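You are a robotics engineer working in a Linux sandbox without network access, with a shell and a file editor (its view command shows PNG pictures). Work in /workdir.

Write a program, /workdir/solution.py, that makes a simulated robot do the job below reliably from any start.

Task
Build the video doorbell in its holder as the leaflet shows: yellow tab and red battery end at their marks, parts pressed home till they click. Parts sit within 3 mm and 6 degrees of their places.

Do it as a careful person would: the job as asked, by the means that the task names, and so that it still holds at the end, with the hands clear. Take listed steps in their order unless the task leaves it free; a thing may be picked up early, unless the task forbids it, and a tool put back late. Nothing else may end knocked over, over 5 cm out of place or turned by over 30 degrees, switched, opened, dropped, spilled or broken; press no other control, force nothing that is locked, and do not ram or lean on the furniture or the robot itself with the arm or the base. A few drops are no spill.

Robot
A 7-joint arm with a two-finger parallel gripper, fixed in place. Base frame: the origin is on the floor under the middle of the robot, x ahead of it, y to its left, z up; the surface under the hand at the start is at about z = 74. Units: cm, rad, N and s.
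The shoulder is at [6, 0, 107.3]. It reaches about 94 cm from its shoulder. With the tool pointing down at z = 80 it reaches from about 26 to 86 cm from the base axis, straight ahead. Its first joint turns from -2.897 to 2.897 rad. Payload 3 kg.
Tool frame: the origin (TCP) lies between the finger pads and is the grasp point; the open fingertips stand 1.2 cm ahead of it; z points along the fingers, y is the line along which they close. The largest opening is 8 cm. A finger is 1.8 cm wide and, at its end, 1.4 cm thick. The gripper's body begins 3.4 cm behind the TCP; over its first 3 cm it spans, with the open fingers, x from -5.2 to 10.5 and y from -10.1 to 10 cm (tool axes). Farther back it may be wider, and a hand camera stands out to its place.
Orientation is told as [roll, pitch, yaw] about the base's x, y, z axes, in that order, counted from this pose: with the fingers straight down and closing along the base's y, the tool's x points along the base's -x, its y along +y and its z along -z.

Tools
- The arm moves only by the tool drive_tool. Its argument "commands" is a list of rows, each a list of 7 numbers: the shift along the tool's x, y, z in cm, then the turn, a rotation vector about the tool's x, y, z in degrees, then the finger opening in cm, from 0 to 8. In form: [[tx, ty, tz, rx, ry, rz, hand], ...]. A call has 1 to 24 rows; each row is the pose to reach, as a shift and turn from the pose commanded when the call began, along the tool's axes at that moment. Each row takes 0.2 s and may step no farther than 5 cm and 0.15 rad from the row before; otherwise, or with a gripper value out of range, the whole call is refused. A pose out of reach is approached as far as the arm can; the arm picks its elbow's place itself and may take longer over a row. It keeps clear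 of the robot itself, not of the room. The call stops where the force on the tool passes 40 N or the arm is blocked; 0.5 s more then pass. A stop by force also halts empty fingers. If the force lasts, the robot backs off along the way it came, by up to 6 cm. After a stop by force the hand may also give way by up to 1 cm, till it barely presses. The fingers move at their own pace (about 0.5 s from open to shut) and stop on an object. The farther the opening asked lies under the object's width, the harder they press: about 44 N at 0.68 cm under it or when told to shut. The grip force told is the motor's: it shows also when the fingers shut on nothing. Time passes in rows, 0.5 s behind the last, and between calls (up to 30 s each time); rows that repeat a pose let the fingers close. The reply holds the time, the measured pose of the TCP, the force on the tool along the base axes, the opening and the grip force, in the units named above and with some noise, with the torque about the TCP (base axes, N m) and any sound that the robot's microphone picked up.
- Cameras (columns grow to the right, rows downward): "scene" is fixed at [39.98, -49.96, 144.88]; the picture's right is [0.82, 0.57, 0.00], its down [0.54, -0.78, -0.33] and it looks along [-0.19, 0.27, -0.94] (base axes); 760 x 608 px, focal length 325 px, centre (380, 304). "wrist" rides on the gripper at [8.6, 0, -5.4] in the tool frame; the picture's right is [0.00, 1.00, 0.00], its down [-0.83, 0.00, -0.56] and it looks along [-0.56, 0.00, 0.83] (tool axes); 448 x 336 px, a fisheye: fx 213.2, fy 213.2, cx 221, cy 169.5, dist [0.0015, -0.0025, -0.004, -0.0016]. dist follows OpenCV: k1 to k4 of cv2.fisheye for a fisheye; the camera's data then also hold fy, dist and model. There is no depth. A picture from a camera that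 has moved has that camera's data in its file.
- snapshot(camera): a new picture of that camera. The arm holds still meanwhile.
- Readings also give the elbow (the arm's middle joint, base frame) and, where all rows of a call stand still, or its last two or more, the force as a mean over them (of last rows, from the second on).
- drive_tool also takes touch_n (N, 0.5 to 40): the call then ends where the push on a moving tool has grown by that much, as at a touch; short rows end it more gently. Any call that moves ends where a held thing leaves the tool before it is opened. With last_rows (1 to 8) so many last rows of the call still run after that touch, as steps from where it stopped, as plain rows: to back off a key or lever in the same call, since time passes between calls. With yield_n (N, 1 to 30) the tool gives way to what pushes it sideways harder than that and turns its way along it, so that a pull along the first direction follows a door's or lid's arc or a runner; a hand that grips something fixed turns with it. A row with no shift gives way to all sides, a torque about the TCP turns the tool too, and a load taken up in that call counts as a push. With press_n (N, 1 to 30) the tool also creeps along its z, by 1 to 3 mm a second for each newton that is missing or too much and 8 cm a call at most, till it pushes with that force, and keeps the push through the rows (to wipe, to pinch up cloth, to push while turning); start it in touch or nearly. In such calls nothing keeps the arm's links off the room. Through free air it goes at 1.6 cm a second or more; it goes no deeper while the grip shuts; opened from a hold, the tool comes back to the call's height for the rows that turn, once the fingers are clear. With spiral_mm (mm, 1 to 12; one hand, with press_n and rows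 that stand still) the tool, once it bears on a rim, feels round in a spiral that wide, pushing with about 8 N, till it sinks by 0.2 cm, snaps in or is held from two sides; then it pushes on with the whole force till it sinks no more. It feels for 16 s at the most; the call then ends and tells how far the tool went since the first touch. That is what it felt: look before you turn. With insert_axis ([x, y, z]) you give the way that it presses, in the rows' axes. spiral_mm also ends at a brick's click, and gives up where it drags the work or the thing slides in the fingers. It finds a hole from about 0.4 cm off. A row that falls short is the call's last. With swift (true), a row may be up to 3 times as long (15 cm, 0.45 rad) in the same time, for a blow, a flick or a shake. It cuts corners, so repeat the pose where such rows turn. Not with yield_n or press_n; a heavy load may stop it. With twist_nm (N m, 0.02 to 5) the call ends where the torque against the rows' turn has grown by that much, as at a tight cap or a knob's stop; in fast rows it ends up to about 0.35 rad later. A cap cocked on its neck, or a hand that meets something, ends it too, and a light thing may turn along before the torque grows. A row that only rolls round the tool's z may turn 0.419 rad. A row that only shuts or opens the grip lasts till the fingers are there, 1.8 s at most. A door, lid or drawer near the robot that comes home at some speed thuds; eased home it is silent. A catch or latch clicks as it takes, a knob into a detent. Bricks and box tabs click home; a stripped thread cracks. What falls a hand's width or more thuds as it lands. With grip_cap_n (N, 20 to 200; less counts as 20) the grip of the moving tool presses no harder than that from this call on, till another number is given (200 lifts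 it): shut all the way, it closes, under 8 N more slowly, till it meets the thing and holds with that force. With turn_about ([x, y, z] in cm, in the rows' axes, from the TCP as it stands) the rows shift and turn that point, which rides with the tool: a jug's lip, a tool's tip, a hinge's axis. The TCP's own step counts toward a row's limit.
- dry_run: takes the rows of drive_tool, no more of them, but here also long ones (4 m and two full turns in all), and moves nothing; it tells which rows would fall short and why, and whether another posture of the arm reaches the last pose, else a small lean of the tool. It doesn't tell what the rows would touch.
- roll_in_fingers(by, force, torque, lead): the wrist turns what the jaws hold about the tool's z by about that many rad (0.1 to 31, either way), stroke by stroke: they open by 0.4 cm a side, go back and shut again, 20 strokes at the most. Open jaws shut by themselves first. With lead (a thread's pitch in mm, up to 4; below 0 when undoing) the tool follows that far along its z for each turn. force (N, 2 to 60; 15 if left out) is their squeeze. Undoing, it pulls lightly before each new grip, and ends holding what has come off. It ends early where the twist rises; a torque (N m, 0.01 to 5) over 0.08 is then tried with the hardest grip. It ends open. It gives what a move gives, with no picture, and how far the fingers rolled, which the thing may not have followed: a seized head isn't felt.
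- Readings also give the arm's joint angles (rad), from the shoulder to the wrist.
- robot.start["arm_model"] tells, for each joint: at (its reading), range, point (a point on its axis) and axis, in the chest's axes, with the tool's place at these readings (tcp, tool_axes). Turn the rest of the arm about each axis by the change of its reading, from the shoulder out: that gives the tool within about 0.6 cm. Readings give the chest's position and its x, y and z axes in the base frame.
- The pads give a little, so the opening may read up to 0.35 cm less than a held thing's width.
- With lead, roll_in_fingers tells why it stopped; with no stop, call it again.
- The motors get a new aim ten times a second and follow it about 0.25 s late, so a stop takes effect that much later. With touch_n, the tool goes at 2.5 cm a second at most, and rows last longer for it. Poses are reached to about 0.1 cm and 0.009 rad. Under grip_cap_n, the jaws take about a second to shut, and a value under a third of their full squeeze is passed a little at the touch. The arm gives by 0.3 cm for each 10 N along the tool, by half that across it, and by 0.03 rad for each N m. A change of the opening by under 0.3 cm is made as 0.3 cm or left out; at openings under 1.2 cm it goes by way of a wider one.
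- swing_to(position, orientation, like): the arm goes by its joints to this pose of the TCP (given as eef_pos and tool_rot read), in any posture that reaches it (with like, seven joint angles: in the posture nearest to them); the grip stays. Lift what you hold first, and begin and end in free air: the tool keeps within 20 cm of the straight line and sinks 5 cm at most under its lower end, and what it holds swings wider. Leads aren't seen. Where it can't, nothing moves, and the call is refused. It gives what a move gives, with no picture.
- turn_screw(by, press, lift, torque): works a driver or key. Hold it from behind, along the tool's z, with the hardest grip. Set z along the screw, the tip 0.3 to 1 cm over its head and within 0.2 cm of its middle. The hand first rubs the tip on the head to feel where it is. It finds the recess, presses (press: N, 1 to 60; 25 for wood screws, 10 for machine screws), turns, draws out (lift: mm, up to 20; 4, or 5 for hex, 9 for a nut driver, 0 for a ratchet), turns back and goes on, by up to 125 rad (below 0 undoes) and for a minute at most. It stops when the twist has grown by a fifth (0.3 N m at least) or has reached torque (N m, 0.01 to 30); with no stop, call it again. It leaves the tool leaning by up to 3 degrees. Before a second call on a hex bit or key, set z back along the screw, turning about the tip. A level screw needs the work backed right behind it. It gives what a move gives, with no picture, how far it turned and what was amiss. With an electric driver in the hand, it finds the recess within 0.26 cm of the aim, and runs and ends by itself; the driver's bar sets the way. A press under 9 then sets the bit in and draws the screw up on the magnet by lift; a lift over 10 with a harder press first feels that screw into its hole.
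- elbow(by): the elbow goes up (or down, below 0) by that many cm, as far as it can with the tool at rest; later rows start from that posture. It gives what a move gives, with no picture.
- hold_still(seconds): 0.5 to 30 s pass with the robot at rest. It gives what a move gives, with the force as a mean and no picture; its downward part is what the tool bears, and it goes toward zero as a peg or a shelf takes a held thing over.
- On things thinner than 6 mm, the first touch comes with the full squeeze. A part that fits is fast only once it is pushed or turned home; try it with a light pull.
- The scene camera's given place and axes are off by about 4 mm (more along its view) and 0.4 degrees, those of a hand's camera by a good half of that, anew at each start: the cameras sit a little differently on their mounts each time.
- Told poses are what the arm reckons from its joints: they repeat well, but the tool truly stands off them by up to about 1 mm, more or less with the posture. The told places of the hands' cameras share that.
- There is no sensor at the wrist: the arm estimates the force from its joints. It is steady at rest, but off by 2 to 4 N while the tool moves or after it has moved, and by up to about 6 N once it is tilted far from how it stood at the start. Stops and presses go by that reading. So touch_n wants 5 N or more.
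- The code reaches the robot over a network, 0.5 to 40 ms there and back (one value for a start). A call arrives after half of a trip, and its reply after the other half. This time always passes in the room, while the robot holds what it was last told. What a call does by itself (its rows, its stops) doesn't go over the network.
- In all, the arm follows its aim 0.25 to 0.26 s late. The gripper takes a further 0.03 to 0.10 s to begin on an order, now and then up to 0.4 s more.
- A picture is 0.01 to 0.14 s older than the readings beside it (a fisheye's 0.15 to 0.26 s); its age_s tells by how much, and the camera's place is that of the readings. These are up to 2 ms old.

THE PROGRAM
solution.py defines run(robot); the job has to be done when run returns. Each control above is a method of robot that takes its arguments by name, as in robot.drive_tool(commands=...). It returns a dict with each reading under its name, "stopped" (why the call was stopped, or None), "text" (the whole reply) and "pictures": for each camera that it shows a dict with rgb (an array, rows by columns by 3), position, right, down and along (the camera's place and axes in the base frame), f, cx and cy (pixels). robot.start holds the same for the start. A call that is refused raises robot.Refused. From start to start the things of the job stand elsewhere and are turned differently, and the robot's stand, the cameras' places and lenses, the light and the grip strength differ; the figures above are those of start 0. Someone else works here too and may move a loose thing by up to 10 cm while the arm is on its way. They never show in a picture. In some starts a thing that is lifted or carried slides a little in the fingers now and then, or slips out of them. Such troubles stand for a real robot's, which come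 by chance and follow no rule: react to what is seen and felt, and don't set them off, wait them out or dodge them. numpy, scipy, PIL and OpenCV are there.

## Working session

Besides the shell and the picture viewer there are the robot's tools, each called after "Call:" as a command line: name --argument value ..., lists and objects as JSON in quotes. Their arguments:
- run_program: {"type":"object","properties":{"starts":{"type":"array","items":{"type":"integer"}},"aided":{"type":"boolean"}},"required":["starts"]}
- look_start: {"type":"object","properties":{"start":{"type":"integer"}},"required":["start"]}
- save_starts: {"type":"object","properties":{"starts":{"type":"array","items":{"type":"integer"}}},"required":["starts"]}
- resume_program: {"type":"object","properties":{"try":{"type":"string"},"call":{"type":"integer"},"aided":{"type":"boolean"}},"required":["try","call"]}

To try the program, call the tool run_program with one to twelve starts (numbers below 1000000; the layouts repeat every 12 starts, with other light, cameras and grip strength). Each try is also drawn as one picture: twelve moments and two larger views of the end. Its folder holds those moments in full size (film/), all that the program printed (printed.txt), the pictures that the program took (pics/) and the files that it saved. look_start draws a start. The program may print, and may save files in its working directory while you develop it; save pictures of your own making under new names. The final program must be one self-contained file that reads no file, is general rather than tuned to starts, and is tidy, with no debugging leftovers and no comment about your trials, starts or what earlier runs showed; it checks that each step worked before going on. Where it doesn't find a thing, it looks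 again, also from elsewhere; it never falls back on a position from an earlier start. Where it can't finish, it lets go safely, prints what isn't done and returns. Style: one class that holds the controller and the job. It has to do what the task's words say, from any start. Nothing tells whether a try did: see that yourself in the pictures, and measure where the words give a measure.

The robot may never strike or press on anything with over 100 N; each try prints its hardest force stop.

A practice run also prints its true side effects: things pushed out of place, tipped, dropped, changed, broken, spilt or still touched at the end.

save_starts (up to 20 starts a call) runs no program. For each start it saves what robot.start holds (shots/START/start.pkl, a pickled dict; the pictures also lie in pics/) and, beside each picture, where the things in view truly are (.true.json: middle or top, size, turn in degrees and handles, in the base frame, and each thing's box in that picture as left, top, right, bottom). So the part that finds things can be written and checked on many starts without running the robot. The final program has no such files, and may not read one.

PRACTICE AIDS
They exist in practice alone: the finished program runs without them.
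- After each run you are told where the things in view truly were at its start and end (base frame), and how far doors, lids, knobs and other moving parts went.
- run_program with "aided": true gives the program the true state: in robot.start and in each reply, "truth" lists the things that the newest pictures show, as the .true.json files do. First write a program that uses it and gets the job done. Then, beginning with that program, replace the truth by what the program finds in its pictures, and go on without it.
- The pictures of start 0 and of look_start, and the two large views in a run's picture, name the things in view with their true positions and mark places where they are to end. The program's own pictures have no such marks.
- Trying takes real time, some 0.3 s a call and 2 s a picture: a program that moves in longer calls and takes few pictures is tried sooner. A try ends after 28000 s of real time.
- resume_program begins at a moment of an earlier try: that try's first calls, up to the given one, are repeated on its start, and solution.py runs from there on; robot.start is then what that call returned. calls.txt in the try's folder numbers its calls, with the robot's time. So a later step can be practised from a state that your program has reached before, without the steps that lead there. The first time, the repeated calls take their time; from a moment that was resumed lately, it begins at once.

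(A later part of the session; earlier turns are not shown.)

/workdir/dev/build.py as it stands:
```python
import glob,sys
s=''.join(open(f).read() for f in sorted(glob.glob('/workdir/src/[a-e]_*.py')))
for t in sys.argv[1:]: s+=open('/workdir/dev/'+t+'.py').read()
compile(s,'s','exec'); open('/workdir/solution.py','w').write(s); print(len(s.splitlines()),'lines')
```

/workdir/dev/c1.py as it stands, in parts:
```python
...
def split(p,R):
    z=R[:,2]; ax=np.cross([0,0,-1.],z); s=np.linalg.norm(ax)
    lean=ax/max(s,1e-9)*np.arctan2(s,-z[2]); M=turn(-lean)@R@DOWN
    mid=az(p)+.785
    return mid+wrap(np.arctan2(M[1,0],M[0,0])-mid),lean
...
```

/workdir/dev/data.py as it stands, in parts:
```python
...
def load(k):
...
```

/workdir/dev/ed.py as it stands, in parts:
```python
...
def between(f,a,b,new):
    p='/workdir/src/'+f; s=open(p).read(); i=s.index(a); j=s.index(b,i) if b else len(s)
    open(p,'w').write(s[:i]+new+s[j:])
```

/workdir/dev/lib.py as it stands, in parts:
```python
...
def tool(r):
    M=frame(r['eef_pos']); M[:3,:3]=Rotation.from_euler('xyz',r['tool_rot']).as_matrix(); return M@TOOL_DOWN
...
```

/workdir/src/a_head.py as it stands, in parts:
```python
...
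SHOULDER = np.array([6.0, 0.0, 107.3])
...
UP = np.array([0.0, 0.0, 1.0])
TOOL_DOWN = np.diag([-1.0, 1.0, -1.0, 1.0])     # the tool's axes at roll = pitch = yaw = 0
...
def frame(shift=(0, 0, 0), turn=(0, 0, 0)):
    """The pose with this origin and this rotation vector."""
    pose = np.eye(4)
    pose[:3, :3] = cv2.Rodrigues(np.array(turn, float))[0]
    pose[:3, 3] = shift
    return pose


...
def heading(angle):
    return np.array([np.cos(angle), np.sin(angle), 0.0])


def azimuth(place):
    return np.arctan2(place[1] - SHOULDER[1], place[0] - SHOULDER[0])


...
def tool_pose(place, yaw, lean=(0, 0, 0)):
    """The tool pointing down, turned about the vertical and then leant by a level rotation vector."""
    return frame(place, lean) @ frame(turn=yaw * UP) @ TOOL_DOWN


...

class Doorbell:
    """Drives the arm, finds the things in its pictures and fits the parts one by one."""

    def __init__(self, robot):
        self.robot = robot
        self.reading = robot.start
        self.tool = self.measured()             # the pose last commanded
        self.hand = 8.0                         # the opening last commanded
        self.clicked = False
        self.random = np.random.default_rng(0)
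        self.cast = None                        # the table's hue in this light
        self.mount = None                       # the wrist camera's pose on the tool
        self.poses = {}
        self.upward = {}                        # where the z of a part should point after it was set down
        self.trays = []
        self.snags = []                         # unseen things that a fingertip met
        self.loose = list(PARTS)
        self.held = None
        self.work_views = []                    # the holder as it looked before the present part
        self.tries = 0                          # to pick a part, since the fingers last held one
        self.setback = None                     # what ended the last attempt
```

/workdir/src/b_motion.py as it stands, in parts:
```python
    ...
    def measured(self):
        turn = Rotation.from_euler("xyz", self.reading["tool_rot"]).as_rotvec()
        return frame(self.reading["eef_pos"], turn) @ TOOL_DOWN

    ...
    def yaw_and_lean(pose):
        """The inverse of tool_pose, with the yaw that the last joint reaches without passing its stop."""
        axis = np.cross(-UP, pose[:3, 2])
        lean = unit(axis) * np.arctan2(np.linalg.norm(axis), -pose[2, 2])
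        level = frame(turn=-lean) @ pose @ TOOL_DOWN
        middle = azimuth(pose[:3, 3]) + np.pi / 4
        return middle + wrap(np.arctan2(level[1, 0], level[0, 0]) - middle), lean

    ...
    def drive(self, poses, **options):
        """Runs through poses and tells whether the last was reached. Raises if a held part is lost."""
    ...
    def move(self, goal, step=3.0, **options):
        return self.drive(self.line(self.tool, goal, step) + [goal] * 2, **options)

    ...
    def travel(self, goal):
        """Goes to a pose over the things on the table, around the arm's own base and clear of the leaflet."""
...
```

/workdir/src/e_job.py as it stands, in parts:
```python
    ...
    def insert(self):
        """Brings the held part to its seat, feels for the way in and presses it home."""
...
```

```bash
cd /workdir; ls runs | tail -30; ls runs/034_start3 2>/dev/null | head; sed -n 85,110p runs/034_start3/calls.txt | cut -c1-220; cat dev/sw.py dev/tail.py dev/turn.py
```

```text
028_start127
028_start128
028_start129
028_start130
028_start131
029_start1
029_start3
029_start8
030_start1
031_start1
031_start10
031_start5
031_start8
032_start101
032_start105
032_start111
032_start112
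032_start118
032_start97
033_start103
033_start105
033_start107
033_start110
033_start114
033_start118
034_start11
034_start3
034_start4
034_start6
035_start3
calls.txt
film
film.png
log.pkl
pics
printed.txt
solution.py
trace.txt
85 139.8 s snapshot
86 146.9 s drive_tool
87 146.9 s snapshot
88 152.1 s drive_tool
89 154.0 s drive_tool
90 156.1 s drive_tool
91 156.1 s snapshot
92 157.6 s drive_tool
93 161.9 s drive_tool
94 163.6 s drive_tool
95 165.3 s drive_tool
96 166.0 s drive_tool
97 167.1 s drive_tool
98 167.8 s drive_tool
99 169.1 s drive_tool
100 169.8 s drive_tool
101 170.9 s drive_tool
102 171.6 s drive_tool
103 172.7 s drive_tool
104 173.4 s drive_tool
105 174.5 s drive_tool
106 175.2 s drive_tool
107 176.2 s drive_tool
108 176.9 s drive_tool
109 178.1 s drive_tool
110 178.8 s drive_tool

def run(robot):
    d=Doorbell(robot); d.hand=0.; here=d.tool[:3,3].copy(); angle=azimuth(here); print(np.round(robot.start['joint angles'],1))
    for out,z in ((48,107.3),(60,107.3),(60,120),(48,125),(55,95)):
        for yaw in (0,1.57,-1.2):
            try:
                r=robot.swing_to(position=[*(SHOULDER+out*heading(angle))[:2],z],orientation=[0,0,angle+yaw],like=[angle,0,0,2.2,0,1,-yaw])
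                print('OK',out,z,yaw,np.round(r['joint angles'],1)); return
            except robot.Refused as e: print('no',out,z,yaw,end='; ')
    for k in range(3):
        ok=d.move(frame(8*UP+4*heading(angle))@d.tool); print(ok,np.round(d.reading['joint angles'],1))
        try:
            r=robot.swing_to(position=[*(SHOULDER+48*heading(angle))[:2],107.3],orientation=[0,0,angle],like=[angle,0,0,2.2,0,1,0]); print('OK',np.round(r['joint angles'],1)); return
        except robot.Refused as e: print('no')


# ======================= development tail =======================
import pickle, time, traceback
NAMES={'board':'doorbell board','module':'doorbell module','battery':'battery','speaker':'speaker','button':'bell button','light ring':'light ring','seal':'lens seal','cover':'doorbell cover','bezel':'lens bezel','holder':'doorbell shell'}
class Spy:
    def __init__(s,robot): s.r=robot; s.start=robot.start; s.Refused=robot.Refused; s.truth={}; s.n=0; s.calls=[]; s.out=open('trace.txt','w'); s.t=0; s.tag=''
    def log(s,*a): print(f'{s.n:3d} {s.t:5.1f}',*a,file=s.out,flush=True)
    def know(s,r):
        s.n+=1; s.t=r.get('time',s.t); s.now=r.get('truth') or []
        for t in s.now: s.truth[t['name']]=t
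        return r
    def elbow(s,**k):
        r=s.know(s.r.elbow(**k)); s.log('   elbow',r['joint angles'][2],r['stopped'] or ''); return r
    def swing_to(s,**k):
        s.log('   swing'); return s.know(s.r.swing_to(**k))
    def snapshot(s,**k): return s.know(s.r.snapshot(**k))
    def drive_tool(s,**k):
        r=s.know(s.r.drive_tool(**k)); o={a:b for a,b in k.items() if a!='commands'}
        s.calls.append((s.n,s.tag,len(k['commands']),o,{a:b for a,b in r.items() if a not in('pictures','wrist','scene','truth')}))
        odd=[str(v)[:90] for a,v in r.items() if (a.startswith('out of') or a=='heard' or a=='stopped') and v]
        if odd or 'press_n' in o: s.log('   call',s.tag,o,odd,'F',np.round(r['force']),'z %.2f o %.2f'%(r['eef_pos'][2]-74,r['opening']),'h %.2f'%s.d.height() if s.d.held and s.tag=='insert' and False else '')
        return r
def six(M): return ' '.join(f'{x:.2f}' for x in M[:3,3])+' |'+' '.join(f'{x:.1f}' for x in Rotation.from_matrix(M[:3,:3]).as_rotvec(degrees=True))
class Dev(Doorbell):
    def __init__(s,robot):
        s.spy=Spy(robot); s.spy.d=s; s.shots=[]; s.name=''; super().__init__(s.spy); s.log=s.spy.log
        for m in ('take_stock','calibrate','survey','inspect','inspect_work','pick','has_slid','insert','review','put_down','release'): s.tagged(m)
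    def tagged(s,m):
        f=getattr(s,m)
        def g(*a,**k):
            old,s.spy.tag=s.spy.tag,m
            try: return f(*a,**k)
            except RuntimeError as e:
                if not getattr(e,'seen',0): s.log('!!',m,e); e.seen=1
                raise
            finally: s.spy.tag=old
        setattr(s,m,g)
    def look(s,goal=None):
        v=super().look(goal)
        s.shots.append(dict(n=s.spy.n,tag=s.spy.tag,name=s.name,tool=v.tool,opening=v.opening,cast=s.cast,mount=s.mount,held=s.held and s.held.pose.copy(),poses=dict(s.poses),trays=list(s.trays),loose=list(s.loose),assembly=s.poses.get('holder'),upward=dict(s.upward),truth=s.spy.now))
        return v
    def err(s,name,pose):
        t=s.spy.truth.get(NAMES[name])
        if not t: return ''
        e=s.middle(name,pose)-t['centre']; y=np.degrees(wrap(np.arctan2(pose[1,0],pose[0,0])-np.radians(t['yaw']))) if LOOKS[name][1] else 0
        return f'[err {e[0]:.1f} {e[1]:.1f} {e[2]:.1f} y{y:.0f} true tilt {t["tilt"]}]'
    def rel(s,name):
        t=s.spy.truth.get(NAMES[name]); h=s.spy.truth.get(NAMES['holder'])
        if not t or not h: return ''
        e=carry(frame(turn=-np.radians(h['yaw'])*UP),np.array(t['centre'])-h['centre'])
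        return f'[true {e[0]:.1f} {e[1]:.1f} z{t["foot_top_z"][0]-74:.1f} y{np.degrees(wrap(np.radians(t["yaw"]-h["yaw"]))):.0f} t{t["tilt"]}]'
    def take_stock(s):
        super().take_stock(); s.log('holder',six(s.poses['holder']),s.err('holder',s.poses['holder']),'mount',six(s.mount),'trays',len(s.trays),'missing',[n for n in [*PARTS,'leaflet'] if n not in s.poses])
    def install(s,name):
        s.name=name; s.log('==',name); super().install(name)
    def inspect(s,name,place):
        r=super().inspect(name,place)
        s.log(' inspect',np.round(place[:2],1),r and f'score {r.score:.2f} level {r.level} z {r.pose[2,3]-74:.2f} tilt {np.degrees(tilt(r.pose)):.0f} '+s.err(name,r.pose)); return r
    def plan_grasp(s,name):
        g=super().plan_grasp(name); s.plan=f'direct {g.direct} cost {g.cost:.1f} lean {180-np.degrees(tilt(g.tool)):.0f} pitch {180-np.degrees(tilt(g.pose)):.0f} strain {s.strain(g.tool):.1f} room {g.room:.2f} kind {g.kind[0]} '+s.err(name,s.poses[name]); return g
    def pick(s,name):
        s.plan=''
        try: super().pick(name)
        finally: s.log(' pick',s.plan,'o',s.reading['opening'])
    def steadiness(s,*a):
        r=super().steadiness(*a); s.log(' steady %.2f'%r); return r
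    def inspect_work(s,name):
        r=super().inspect_work(name)
        s.log(' inspect_work',r and f'score {r.score:.2f} z {r.pose[2,3]-74:.2f} tilt {np.degrees(tilt(r.pose)):.0f} '+s.err(name,r.pose)); return r
    def measure(s,name,views,place,*a,**k):
        r=super().measure(name,views,place,*a,**k)
        if len(views)>2: s.log('  rival score %.2f level %s tilt %.0f'%(r.score,r.level,np.degrees(tilt(r.pose))))
        return r
    def height(s):
        h=super().height(); P=np.linalg.inv(s.seat(s.held.name))@s.measured()@s.held.pose
        if s.spy.n!=getattr(s,'said',0): s.log('   at',f'h {h:.2f} xy {P[0,3]:.2f} {P[1,3]:.2f} F {s.reading["force"][2]:.0f}'); s.said=s.spy.n
        return h
    def insert(s,*a,**k):
        super().insert(*a,**k); s.height(); s.log(' insert True')
    def review(s,name):
        s.revs=[]
        try: super().review(name)
        finally: s.log(' review',s.rel(name),s.revs); s.revs=None
    revs=None
    def match(s,shape,views,poses,*a,**k):
        r=super().match(shape,views,poses,*a,**k)
        if s.revs is not None: s.revs.append('agree %.2f '%r.agreement+six(np.linalg.inv(s.seat(s.name))@poses[0]))
        return r
    def put_down(s):
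        n=s.held.name; super().put_down(); s.log(' put_down tilt %.0f'%np.degrees(tilt(s.poses[n])),'lowest %.2f'%(carry(s.poses[n],s.corners(n))[:,2].min()-74))
def run(robot):
    d=Dev(robot); t=time.time()
    try: d.build()
    except Exception: print(traceback.format_exc()[-700:])
    d.log('end',round(time.time()-t),'s real',round(time.process_time()),'cpu')
    pickle.dump((d.shots,d.spy.calls),open('log.pkl','wb'))

class Turn(Dev):
    """turns small parts over on purpose and takes them again"""
    force=False
    def plan_grasp(s,name):
        if not s.force: return super().plan_grasp(name)
        G=[s.grasp(name,0,f,np.r_[t,p,0,0,0,a,0,.5,0]) for f in (0,np.pi) for t in np.arange(12)*np.pi/6 for p in (.3,-.3,.2,-.2) for a in (-.3,0,.3)]
        def camera_low(g): return g.tool[2,0]<0
        G=[g for g in G if camera_low(g)]
        for g in G: g.cost-=12*abs(g.departures[1])
        s.plan='forced'; return s.ranked(G)[0]
    def get(s,name):
        for _ in range(9):
            try:
                if s.held: s.put_down()
                s.pick(name)
                if s.held.direct: return True
            except (RuntimeError, s.robot.Refused) as e:
                s.setback=str(e); s.back_off()
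        s.log('GAVE UP')
        if s.held: s.put_down()
    def build(s):
        s.take_stock(); rng=np.random.default_rng(int(s.robot.start['pictures']['wrist']['rgb'].astype(int).sum()))
        for name in ('bezel','bezel','bezel','bezel','bezel'):
            s.name=name; s.log('==',name)
            try:
                s.force=True; s.pick(name); s.force=False
                h=s.poses['holder'][:3,3]; out=azimuth(h); p=s.resting_pose()[:3,3]; p[2]=TABLE_Z+11
                opts=[tool_pose(p,out+y,sg*1.5*heading(out+y+np.pi/2)) for y in np.arange(-3,6)*np.pi/6 for sg in (1,-1)]
                g=min([o for o in opts if o[2,0]>0],key=lambda o:s.strain(o)+abs(o[:3,2]@heading(out)-.4))
                s.travel(g); s.move(frame(-3*UP)@g); s.log(' DROP tilt %.0f'%np.degrees(tilt(g@s.held.pose)))
                s.hand=6.; s.held=None; s.stay(6); s.poses[name]=frame((*s.tool[:2,3],TABLE_Z)); s.unwind()
            except (RuntimeError, s.robot.Refused) as e:
                s.force=False; s.setback=str(e); s.back_off()
            if s.get(name): s.put_down()
def run(robot):
    d=Turn(robot); t=time.time()
    try: d.build()
    except Exception: print(traceback.format_exc()[-700:])
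    d.log('end',round(time.time()-t),'s real',round(time.process_time()),'cpu')
    pickle.dump((d.shots,d.spy.calls),open('log.pkl','wb'))
```

```bash
cd /workdir/dev; export OMP_NUM_THREADS=1 OPENBLAS_NUM_THREADS=1; python - <<'E'
import pickle,numpy as np
shots,calls=pickle.load(open('/workdir/runs/034_start3/log.pkl','rb'))
for n,tag,k,o,r in calls:
    if 88<=n<=101: print(n,tag,k,o,np.round(r['eef_pos'],1),np.round(r['tool_rot'],2),np.round(r['joint angles'],2),r['stopped'],[str(v)[:120] for a,v in r.items() if a.startswith('out of')])
E
python - <<'E'
import pickle
s=pickle.load(open('/workdir/shots/0/start.pkl','rb'))
print(s['arm_model'])
E
```

```text
88 pick 4 {} [29.2 36.4 78. ] [ 0.   -0.3   0.92] [ 0.7   0.46  0.5   2.63  0.97 -0.33 -0.78] None []
89 pick 7 {'touch_n': 7} [29.6 36.9 75.9] [-0.   -0.3   0.91] [ 0.68  0.55  0.5   2.58  0.92 -0.39 -0.76] None []
90 pick 7 {'grip_cap_n': 45} [29.6 36.9 75.9] [-0.   -0.3   0.91] [ 0.68  0.55  0.5   2.58  0.92 -0.39 -0.76] None []
92 pick 5 {} [29.5 37.  81. ] [-0.   -0.3   0.91] [ 1.    0.32  0.22  2.62  1.13 -0.17 -0.85] None []
93  24 {} [29.5 37.  83.5] [-0.88  0.58  1.95] [ 2.2   0.94 -0.64  2.24  2.12 -0.57 -2.65] None ["row 18 (row 18: the arm would meet the robot's body; short by 0.2 cm and 0.122 rad)"]
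94  10 {} [29.5 36.8 88.3] [-0.3   0.24  2.2 ] [ 1.45  0.38 -0.2   2.16  2.58 -0.57 -3.64] None ['row 6 (row 6: joint 6, 7 at its end (1 is at the shoulder); short by 1.2 cm and 0.14 rad)']
95 put_down 10 {} [31.3 35.4 86.1] [-0.2   0.1   2.29] [ 0.64  0.42  0.55  2.2   2.38 -0.57 -3.66] None ['row 4 (row 4: joint 6, 7 at its end (1 is at the shoulder); short by 1.4 cm and 0.105 rad)']
96 put_down 5 {} [31.2 35.4 86.2] [-0.2   0.1   2.29] [ 0.64  0.41  0.55  2.2   2.38 -0.57 -3.66] None ['row 1 (row 1: joint 6, 7 at its end (1 is at the shoulder); short by 2.5 cm and 0.07 rad)']
97 put_down 8 {} [31.  35.4 85.6] [-0.18  0.06  2.31] [ 0.51  0.45  0.68  2.21  2.34 -0.57 -3.66] None ['row 2 (row 2: joint 6, 7 at its end (1 is at the shoulder); short by 0.4 cm and 0.052 rad)']
98 put_down 5 {} [31.  35.5 85.7] [-0.18  0.06  2.31] [ 0.5   0.45  0.68  2.21  2.35 -0.57 -3.66] None ['row 1 (row 1: joint 6, 7 at its end (1 is at the shoulder); short by 2.5 cm and 0.07 rad)']
99 put_down 8 {} [31.2 35.1 85.1] [-0.17  0.02  2.33] [ 0.38  0.48  0.79  2.22  2.3  -0.56 -3.66] None ['row 2 (row 2: joint 6, 7 at its end (1 is at the shoulder); short by 0.6 cm and 0.052 rad)']
100 put_down 5 {} [31.2 35.1 85.2] [-0.17  0.02  2.33] [ 0.38  0.48  0.79  2.22  2.3  -0.56 -3.66] None ['row 1 (row 1: joint 6, 7 at its end (1 is at the shoulder); short by 2.5 cm and 0.052 rad)']
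101 put_down 7 {} [31.  35.2 84.9] [-0.17  0.    2.34] [ 0.34  0.5   0.83  2.23  2.28 -0.56 -3.66] None ['row 2 (row 2: joint 6, 7 at its end (1 is at the shoulder); short by 0.8 cm and 0.087 rad)']
{'at': [-1.60029, -0.24278, -0.03665, 2.39826, -0.00995, 0.98611, -1.62996], 'range': [[-2.86234, 2.86234], [-1.72788, 1.72788], [-2.86234, 2.86234], [0.10472, 3.03687], [-2.86234, 2.86234], [-0.57596, 3.12414], [-3.64774, 2.07694]], 'point': [[6.0, 0.0, 0.0], [6.0, 0.0, 0.0], [6.22, 7.6, 30.67], [5.69, -0.39, 32.66], [3.43, -36.9, 18.34], [3.43, -36.9, 18.34], [2.91, -45.68, 7.64]], 'axis': [[0.0, 0.0, 1.0], [0.9996, -0.0296, 0.0], [0.0071, 0.2404, 0.9707], [0.9978, -0.0651, 0.0088], [-0.0494, -0.8324, -0.552], [0.9982, -0.0596, 0.0006], [0.0006, 0.0, -1.0]], 'slides': [False, False, False, False, False, False, False], 'tcp': [2.92, -45.68, -2.36], 'tool_axes': [[-1.0, 0.0004, -0.0006], [0.0004, 1.0, 0.0], [0.0006, 0.0, -1.0]]}
```

```bash
cd /workdir/dev; export OMP_NUM_THREADS=1 OPENBLAS_NUM_THREADS=1; cat ed.py; python - <<'E'
import pickle,numpy as np,sys
sys.path.insert(0,'/workdir/dev')
exec(open('/workdir/src/a_head.py').read().split('class Doorbell')[0])
s=pickle.load(open('/workdir/shots/3/start.pkl','rb'))
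m=s['arm_model']; print(s.keys()); print(s['chest position'])
def fk(angles):
    pose=frame(m['tcp']); pose[:3,:3]=np.transpose(m['tool_axes'])
    for point,axis,change in [*zip(np.array(m['point']),np.array(m['axis']),np.subtract(angles,m['at']))][::-1]:
        pose=frame(point,change*axis)@frame(-point)@pose
    return frame(s['chest position'])@pose
j=np.array([ 0.64,0.42,0.55,2.2,2.38,-0.57,-3.66])
for a in np.linspace(j,[0.95,0,0,2.2,0,1,0],9):
    p=fk(a); print(np.round(a,2),np.round(p[:3,3],1),np.round(p[:3,2],2),np.round(Rotation.from_matrix((p@TOOL_DOWN)[:3,:3]).as_euler('xyz'),2))
E
```

```text
def sub(f,old,new,count=1):
    p='/workdir/src/'+f; s=open(p).read()
    assert s.count(old)>=1,(f,old[:60]); assert count!=1 or s.count(old)==1,('many',old[:60])
    open(p,'w').write(s.replace(old,new))
def between(f,a,b,new):
    p='/workdir/src/'+f; s=open(p).read(); i=s.index(a); j=s.index(b,i) if b else len(s)
    open(p,'w').write(s[:i]+new+s[j:])
dict_keys(['stopped', 'text', 'time', 'eef_pos', 'tool_rot', 'force', 'wrist_torque', 'opening', 'grasp_force', 'joint angles', 'elbow', 'chest position', 'chest axes', 'pictures', 'arm_model'])
[-0.0, -0.01, 107.3]
[ 0.64  0.42  0.55  2.2   2.38 -0.57 -3.66] [31.1 35.3 86. ] [ 0.21  0.05 -0.98] [-0.19  0.1   2.29]
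[ 0.68  0.37  0.48  2.2   2.08 -0.37 -3.2 ] [36.8 40.5 88.3] [ 0.32  0.28 -0.91] [-0.43 -0.07  2.13]
[ 0.72  0.32  0.41  2.2   1.78 -0.18 -2.74] [40.  45.8 91.8] [ 0.31  0.48 -0.82] [-0.53 -0.32  2.06]
[ 0.76  0.26  0.34  2.2   1.49  0.02 -2.29] [40.6 50.2 95.4] [ 0.22  0.61 -0.77] [-0.47 -0.54  2.  ]
[ 0.8   0.21  0.28  2.2   1.19  0.21 -1.83] [39.2 53.  98.3] [ 0.08  0.64 -0.76] [-0.26 -0.66  1.85]
[ 0.83  0.16  0.21  2.2   0.89  0.41 -1.37] [ 37.1  53.5 100.1] [-0.05  0.58 -0.81] [ 0.02 -0.62  1.63]
[ 0.87  0.1   0.14  2.2   0.6   0.61 -0.92] [ 35.4  51.7 100.8] [-0.13  0.43 -0.9 ] [ 0.19 -0.42  1.43]
[ 0.91  0.05  0.07  2.2   0.3   0.8  -0.46] [ 34.9  47.7 101.1] [-0.12  0.21 -0.97] [ 0.18 -0.16  1.22]
[0.95 0.   0.   2.2  0.   1.   0.  ] [ 36.1  42.1 101.8] [-0.03 -0.05 -1.  ] [-0.    0.06  0.95]
```

```bash
cd /workdir/dev; export OMP_NUM_THREADS=1 OPENBLAS_NUM_THREADS=1; cp -r ../src src_035; python - <<'E'
from ed import *
between('b_motion.py','    def unwind(self):','    # ------------------------------------------------------------------ room for the hand','''    def pose_at(self, angles):
        """The tool's pose at these joint angles."""
        model, chain = self.robot.start["arm_model"], frame(self.reading["chest position"])
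        for point, axis, change in zip(np.array(model["point"]), np.array(model["axis"]), angles - model["at"]):
            chain = chain @ frame(point, change * axis) @ frame(-point)
        return chain @ frame(model["tcp"], Rotation.from_matrix(np.transpose(model["tool_axes"])).as_rotvec())

    def unwind(self):
        """Raises the hand upright, and swings an arm whose elbow or wrist has strayed back to its usual posture."""
        self.move(tool_pose(self.tool[:3, 3] + 8 * UP, self.yaw_and_lean(self.tool)[0]))
        present, usual = np.array(self.reading["joint angles"]), (azimuth(self.tool[:3, 3]), -0.2, 0, 2.3, 0, 1, 0)
        if np.abs(present[[2, 4]]).max() > 1.2:
            for angles in np.linspace(present, usual, 5)[1:]:
                pose = self.pose_at(angles)
                turn = Rotation.from_matrix((pose @ TOOL_DOWN)[:3, :3]).as_euler("xyz")
                with suppress(self.robot.Refused):
                    self.reading = self.robot.swing_to(position=pose[:3, 3].tolist(), orientation=turn.tolist(),
                                                       like=angles.tolist())
            self.tool = self.measured()

''')
import pickle
m=pickle.load(open('/workdir/shots/3/start.pkl','rb'))['arm_model']
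open('/workdir/dev/sw.py','w').write(f'''
def run(robot):
    print('arm_model' in robot.start)
    robot.start.setdefault('arm_model',{m!r})
    class R:
        start=robot.start; Refused=robot.Refused; drive_tool=staticmethod(robot.drive_tool)
        def swing_to(s,**k):
            try: r=robot.swing_to(**k)
            except robot.Refused as e: print('no',np.round(k['like'],1),str(e)[:200]); raise
            print('OK',np.round(k['like'],1),np.round(r['joint angles'],1),np.round(r['eef_pos']),r['stopped']); return r
    d=Doorbell(R()); d.hand=0.; print(np.round(robot.start['joint angles'],1))
    for _ in range(2): d.unwind(); print(np.round(d.reading['joint angles'],1))
''')
E
python build.py sw
```

```text
1413 lines
```

Call:
resume_program --try "034_start3" --call 93

```text
start 3: the program ran to its end; ended at 164 s after 10 calls; force stops 0; side effects: bell bezel is still touched; picture: runs/036_start3/film.png
truly, at the start (base frame, cm): doorbell board middle [19.9, 70.0, 76.0], turned -141.0 degrees; speaker middle [38.7, 76.5, 74.8], turned 131.0 degrees; light ring middle [68.2, 20.6, 76.0], turned -154.0 degrees; lens seal middle [43.3, 35.9, 74.8], turned 38.0 degrees; doorbell module middle [37.2, 41.5, 75.0], turned 138.0 degrees; battery middle [55.9, 60.8, 74.8], turned -66.0 degrees; bell button middle [34.0, 44.7, 74.9], turned -133.0 degrees; doorbell cover middle [68.5, 32.5, 76.0], turned -68.0 degrees; lens bezel middle [17.3, 40.0, 74.5], turned -162.0 degrees; kit tray middle [65.8, 29.9, 74.8], turned -65.0 degrees
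truly, at the end (base frame, cm): doorbell board middle [19.9, 70.0, 76.0], turned -141.0 degrees; speaker middle [38.7, 76.5, 74.8], turned 131.0 degrees; lens seal middle [43.3, 35.9, 74.8], turned 38.0 degrees; doorbell module middle [37.2, 41.5, 75.0], turned 138.0 degrees; battery middle [55.9, 60.8, 74.8], turned -66.0 degrees; bell button middle [34.0, 44.7, 74.9], turned -133.0 degrees; doorbell cover middle [68.5, 32.5, 76.0], turned -68.0 degrees; lens bezel middle [30.0, 36.9, 87.2], turned -108.0 degrees; doorbell shell middle [44.4, 48.6, 75.4], turned -45.0 degrees; kit tray middle [27.1, 66.0, 74.8], turned -45.0 degrees; kit tray middle [65.8, 29.9, 74.8], turned -65.0 degrees
True
[ 2.2  0.9 -0.6  2.2  2.1 -0.6 -2.6]
no [ 1.3  0.2 -0.1  2.2  1.9 -0.2 -2.7] it found no way there; nothing moved
no [ 1.2  0.1 -0.1  2.2  1.3  0.2 -1.8] it found no way there; nothing moved
no [ 1.1 -0.1 -0.   2.3  0.6  0.6 -0.9] it found no way there; nothing moved
no [ 1.  -0.2  0.   2.3  0.   1.   0. ] it found no way there; nothing moved
[ 1.4  0.4 -0.2  2.2  2.6 -0.6 -3.6]
no [ 1.3  0.2 -0.1  2.2  1.9 -0.2 -2.7] it found no way there; nothing moved
no [ 1.2  0.1 -0.1  2.2  1.3  0.2 -1.8] it found no way there; nothing moved
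no [ 1.1 -0.1 -0.   2.3  0.6  0.6 -0.9] it found no way there; nothing moved
no [ 1.  -0.2  0.   2.3  0.   1.   0. ] it found no way there; nothing moved
[ 1.4  0.4 -0.2  2.2  2.6 -0.6 -3.6]
```

```bash
cd /workdir/dev; export OMP_NUM_THREADS=1 OPENBLAS_NUM_THREADS=1; cat > sw.py <<'E'

def run(robot):
    d=Doorbell(robot); d.hand=0.; J=lambda: np.round(d.reading['joint angles'],2); print(J())
    d.move(tool_pose(d.tool[:3, 3] + 8 * UP, d.yaw_and_lean(d.tool)[0])); print(J())
    usual=(azimuth(d.tool[:3, 3]), -0.2, 0, 2.3, 0, 1, 0)
    for k in range(4):
        path=np.linspace(d.reading['joint angles'],usual,40)[1:10]
        ok=d.drive([d.pose_at(a) for a in path]); print(ok,np.round(path[-1],2),J(),np.round(d.reading['eef_pos']),[str(v)[:120] for a,v in d.reading.items() if a.startswith('out of')])
        try:
            angle=usual[0]
            r=robot.swing_to(position=(SHOULDER + 48 * heading(angle)).tolist(),orientation=[0, 0, angle], like=[angle, 0, 0, 2.2, 0, 1, 0]); print('OK',np.round(r['joint angles'],1)); return
        except robot.Refused as e: print('no')
E
python build.py sw
```

```text
1413 lines
```

Call:
resume_program --try "034_start3" --call 93

```text
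start 3: the program ran to its end; ended at 174 s after 7 calls; force stops 0; side effects: bell bezel is still touched; picture: runs/037_start3/film.png
truly, at the start (base frame, cm): doorbell board middle [19.9, 70.0, 76.0], turned -141.0 degrees; speaker middle [38.7, 76.5, 74.8], turned 131.0 degrees; light ring middle [68.2, 20.6, 76.0], turned -154.0 degrees; lens seal middle [43.3, 35.9, 74.8], turned 38.0 degrees; doorbell module middle [37.2, 41.5, 75.0], turned 138.0 degrees; battery middle [55.9, 60.8, 74.8], turned -66.0 degrees; bell button middle [34.0, 44.7, 74.9], turned -133.0 degrees; doorbell cover middle [68.5, 32.5, 76.0], turned -68.0 degrees; lens bezel middle [17.3, 40.0, 74.5], turned -162.0 degrees; kit tray middle [65.8, 29.9, 74.8], turned -65.0 degrees
truly, at the end (base frame, cm): doorbell board middle [19.9, 70.0, 76.0], turned -141.0 degrees; speaker middle [38.7, 76.5, 74.8], turned 131.0 degrees; light ring middle [68.2, 20.6, 76.0], turned -154.0 degrees; lens seal middle [43.3, 35.9, 74.8], turned 38.0 degrees; doorbell module middle [37.2, 41.5, 75.0], turned 138.0 degrees; battery middle [55.9, 60.8, 74.8], turned -66.0 degrees; bell button middle [34.0, 44.7, 74.9], turned -133.0 degrees; doorbell cover middle [68.5, 32.5, 76.0], turned -68.0 degrees; lens bezel middle [31.8, 40.4, 106.0], turned -177.0 degrees; doorbell shell middle [44.4, 48.6, 75.4], turned -45.0 degrees; kit tray middle [27.1, 66.0, 74.8], turned -45.0 degrees
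[ 2.2   0.94 -0.64  2.24  2.12 -0.57 -2.65]
[ 1.45  0.38 -0.2   2.16  2.58 -0.57 -3.64]
True [ 1.35  0.25 -0.15  2.19  1.99 -0.21 -2.8 ] [ 1.41  0.26 -0.25  2.13  2.26 -0.2  -3.09] [37. 47. 95.] []
no
True [ 1.32  0.16 -0.19  2.17  1.74  0.08 -2.38] [ 0.61  0.18  0.56  2.15  1.71 -0.03 -2.42] [ 39.  52. 102.] []
no
True [ 0.7   0.09  0.43  2.19  1.31  0.21 -1.86] [ 0.59  0.1   0.54  2.19  1.31  0.2  -1.86] [ 37.  55. 106.] []
OK [ 1.  -0.2  0.   2.3  0.   1.1 -0. ]
```

```bash
cd /workdir/dev; export OMP_NUM_THREADS=1 OPENBLAS_NUM_THREADS=1; python - <<'E'
from ed import *
between('b_motion.py','    def unwind(self):','    # ------------------------------------------------------------------ room for the hand','''    def unwind(self):
        """Raises the hand upright, and swings an arm whose elbow or wrist has strayed back to its usual posture.

        While the arm is too cramped to swing, it goes a part of the way row by row.
        """
        self.move(tool_pose(self.tool[:3, 3] + 8 * UP, self.yaw_and_lean(self.tool)[0]))
        angle = azimuth(self.tool[:3, 3])
        usual = [angle, -0.2, 0, 2.3, 0, 1, 0]
        for _ in range(5):
            present = np.array(self.reading["joint angles"])
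            if np.abs(present[[2, 4]]).max() < 1.2:
                return
            try:
                self.reading = self.robot.swing_to(position=(SHOULDER + 48 * heading(angle)).tolist(),
                                                   orientation=[0, 0, angle], like=usual)
                self.tool = self.measured()
            except self.robot.Refused:
                self.drive([self.pose_at(angles) for angles in np.linspace(present, usual, 50)[1:12]])

''')
E
cat > sw.py <<'E'

def run(robot):
    d=Doorbell(robot); d.hand=0.; J=lambda: np.round(d.reading['joint angles'],2); print(J())
    d.unwind(); print(J(),d.reading['eef_pos'])
    d.travel(tool_pose((30,37,84),0.9)); print(J())
E
python build.py sw
```

```text
1412 lines
```

Call:
resume_program --try "034_start3" --call 93

```text
start 3: the program ran to its end; ended at 178 s after 9 calls; force stops 0; side effects: bell bezel is still touched; picture: runs/038_start3/film.png
truly, at the start (base frame, cm): doorbell board middle [19.9, 70.0, 76.0], turned -141.0 degrees; speaker middle [38.7, 76.5, 74.8], turned 131.0 degrees; light ring middle [68.2, 20.6, 76.0], turned -154.0 degrees; lens seal middle [43.3, 35.9, 74.8], turned 38.0 degrees; doorbell module middle [37.2, 41.5, 75.0], turned 138.0 degrees; battery middle [55.9, 60.8, 74.8], turned -66.0 degrees; bell button middle [34.0, 44.7, 74.9], turned -133.0 degrees; doorbell cover middle [68.5, 32.5, 76.0], turned -68.0 degrees; lens bezel middle [17.3, 40.0, 74.5], turned -162.0 degrees; kit tray middle [65.8, 29.9, 74.8], turned -65.0 degrees
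truly, at the end (base frame, cm): doorbell board middle [19.9, 70.0, 76.0], turned -141.0 degrees; speaker middle [38.7, 76.5, 74.8], turned 131.0 degrees; light ring middle [68.2, 20.6, 76.0], turned -154.0 degrees; lens seal middle [43.3, 35.9, 74.8], turned 38.0 degrees; doorbell module middle [37.2, 41.5, 75.0], turned 138.0 degrees; battery middle [55.9, 60.8, 74.8], turned -66.0 degrees; bell button middle [34.0, 44.7, 74.9], turned -133.0 degrees; doorbell cover middle [68.5, 32.5, 76.0], turned -68.0 degrees; lens bezel middle [30.0, 37.0, 82.6], turned 178.0 degrees; doorbell shell middle [44.4, 48.6, 75.4], turned -45.0 degrees; kit tray middle [27.1, 66.0, 74.8], turned -45.0 degrees; kit tray middle [65.8, 29.9, 74.8], turned -65.0 degrees
[ 2.2   0.94 -0.64  2.24  2.12 -0.57 -2.65]
[ 0.97 -0.2   0.03  2.29  0.    1.05 -0.  ] [31.87, 40.42, 107.3]
[ 0.94  0.16  0.06  2.6  -0.02  0.39  0.1 ]
```

```bash
cd /workdir/dev; python build.py tail
```

```text
1504 lines
```

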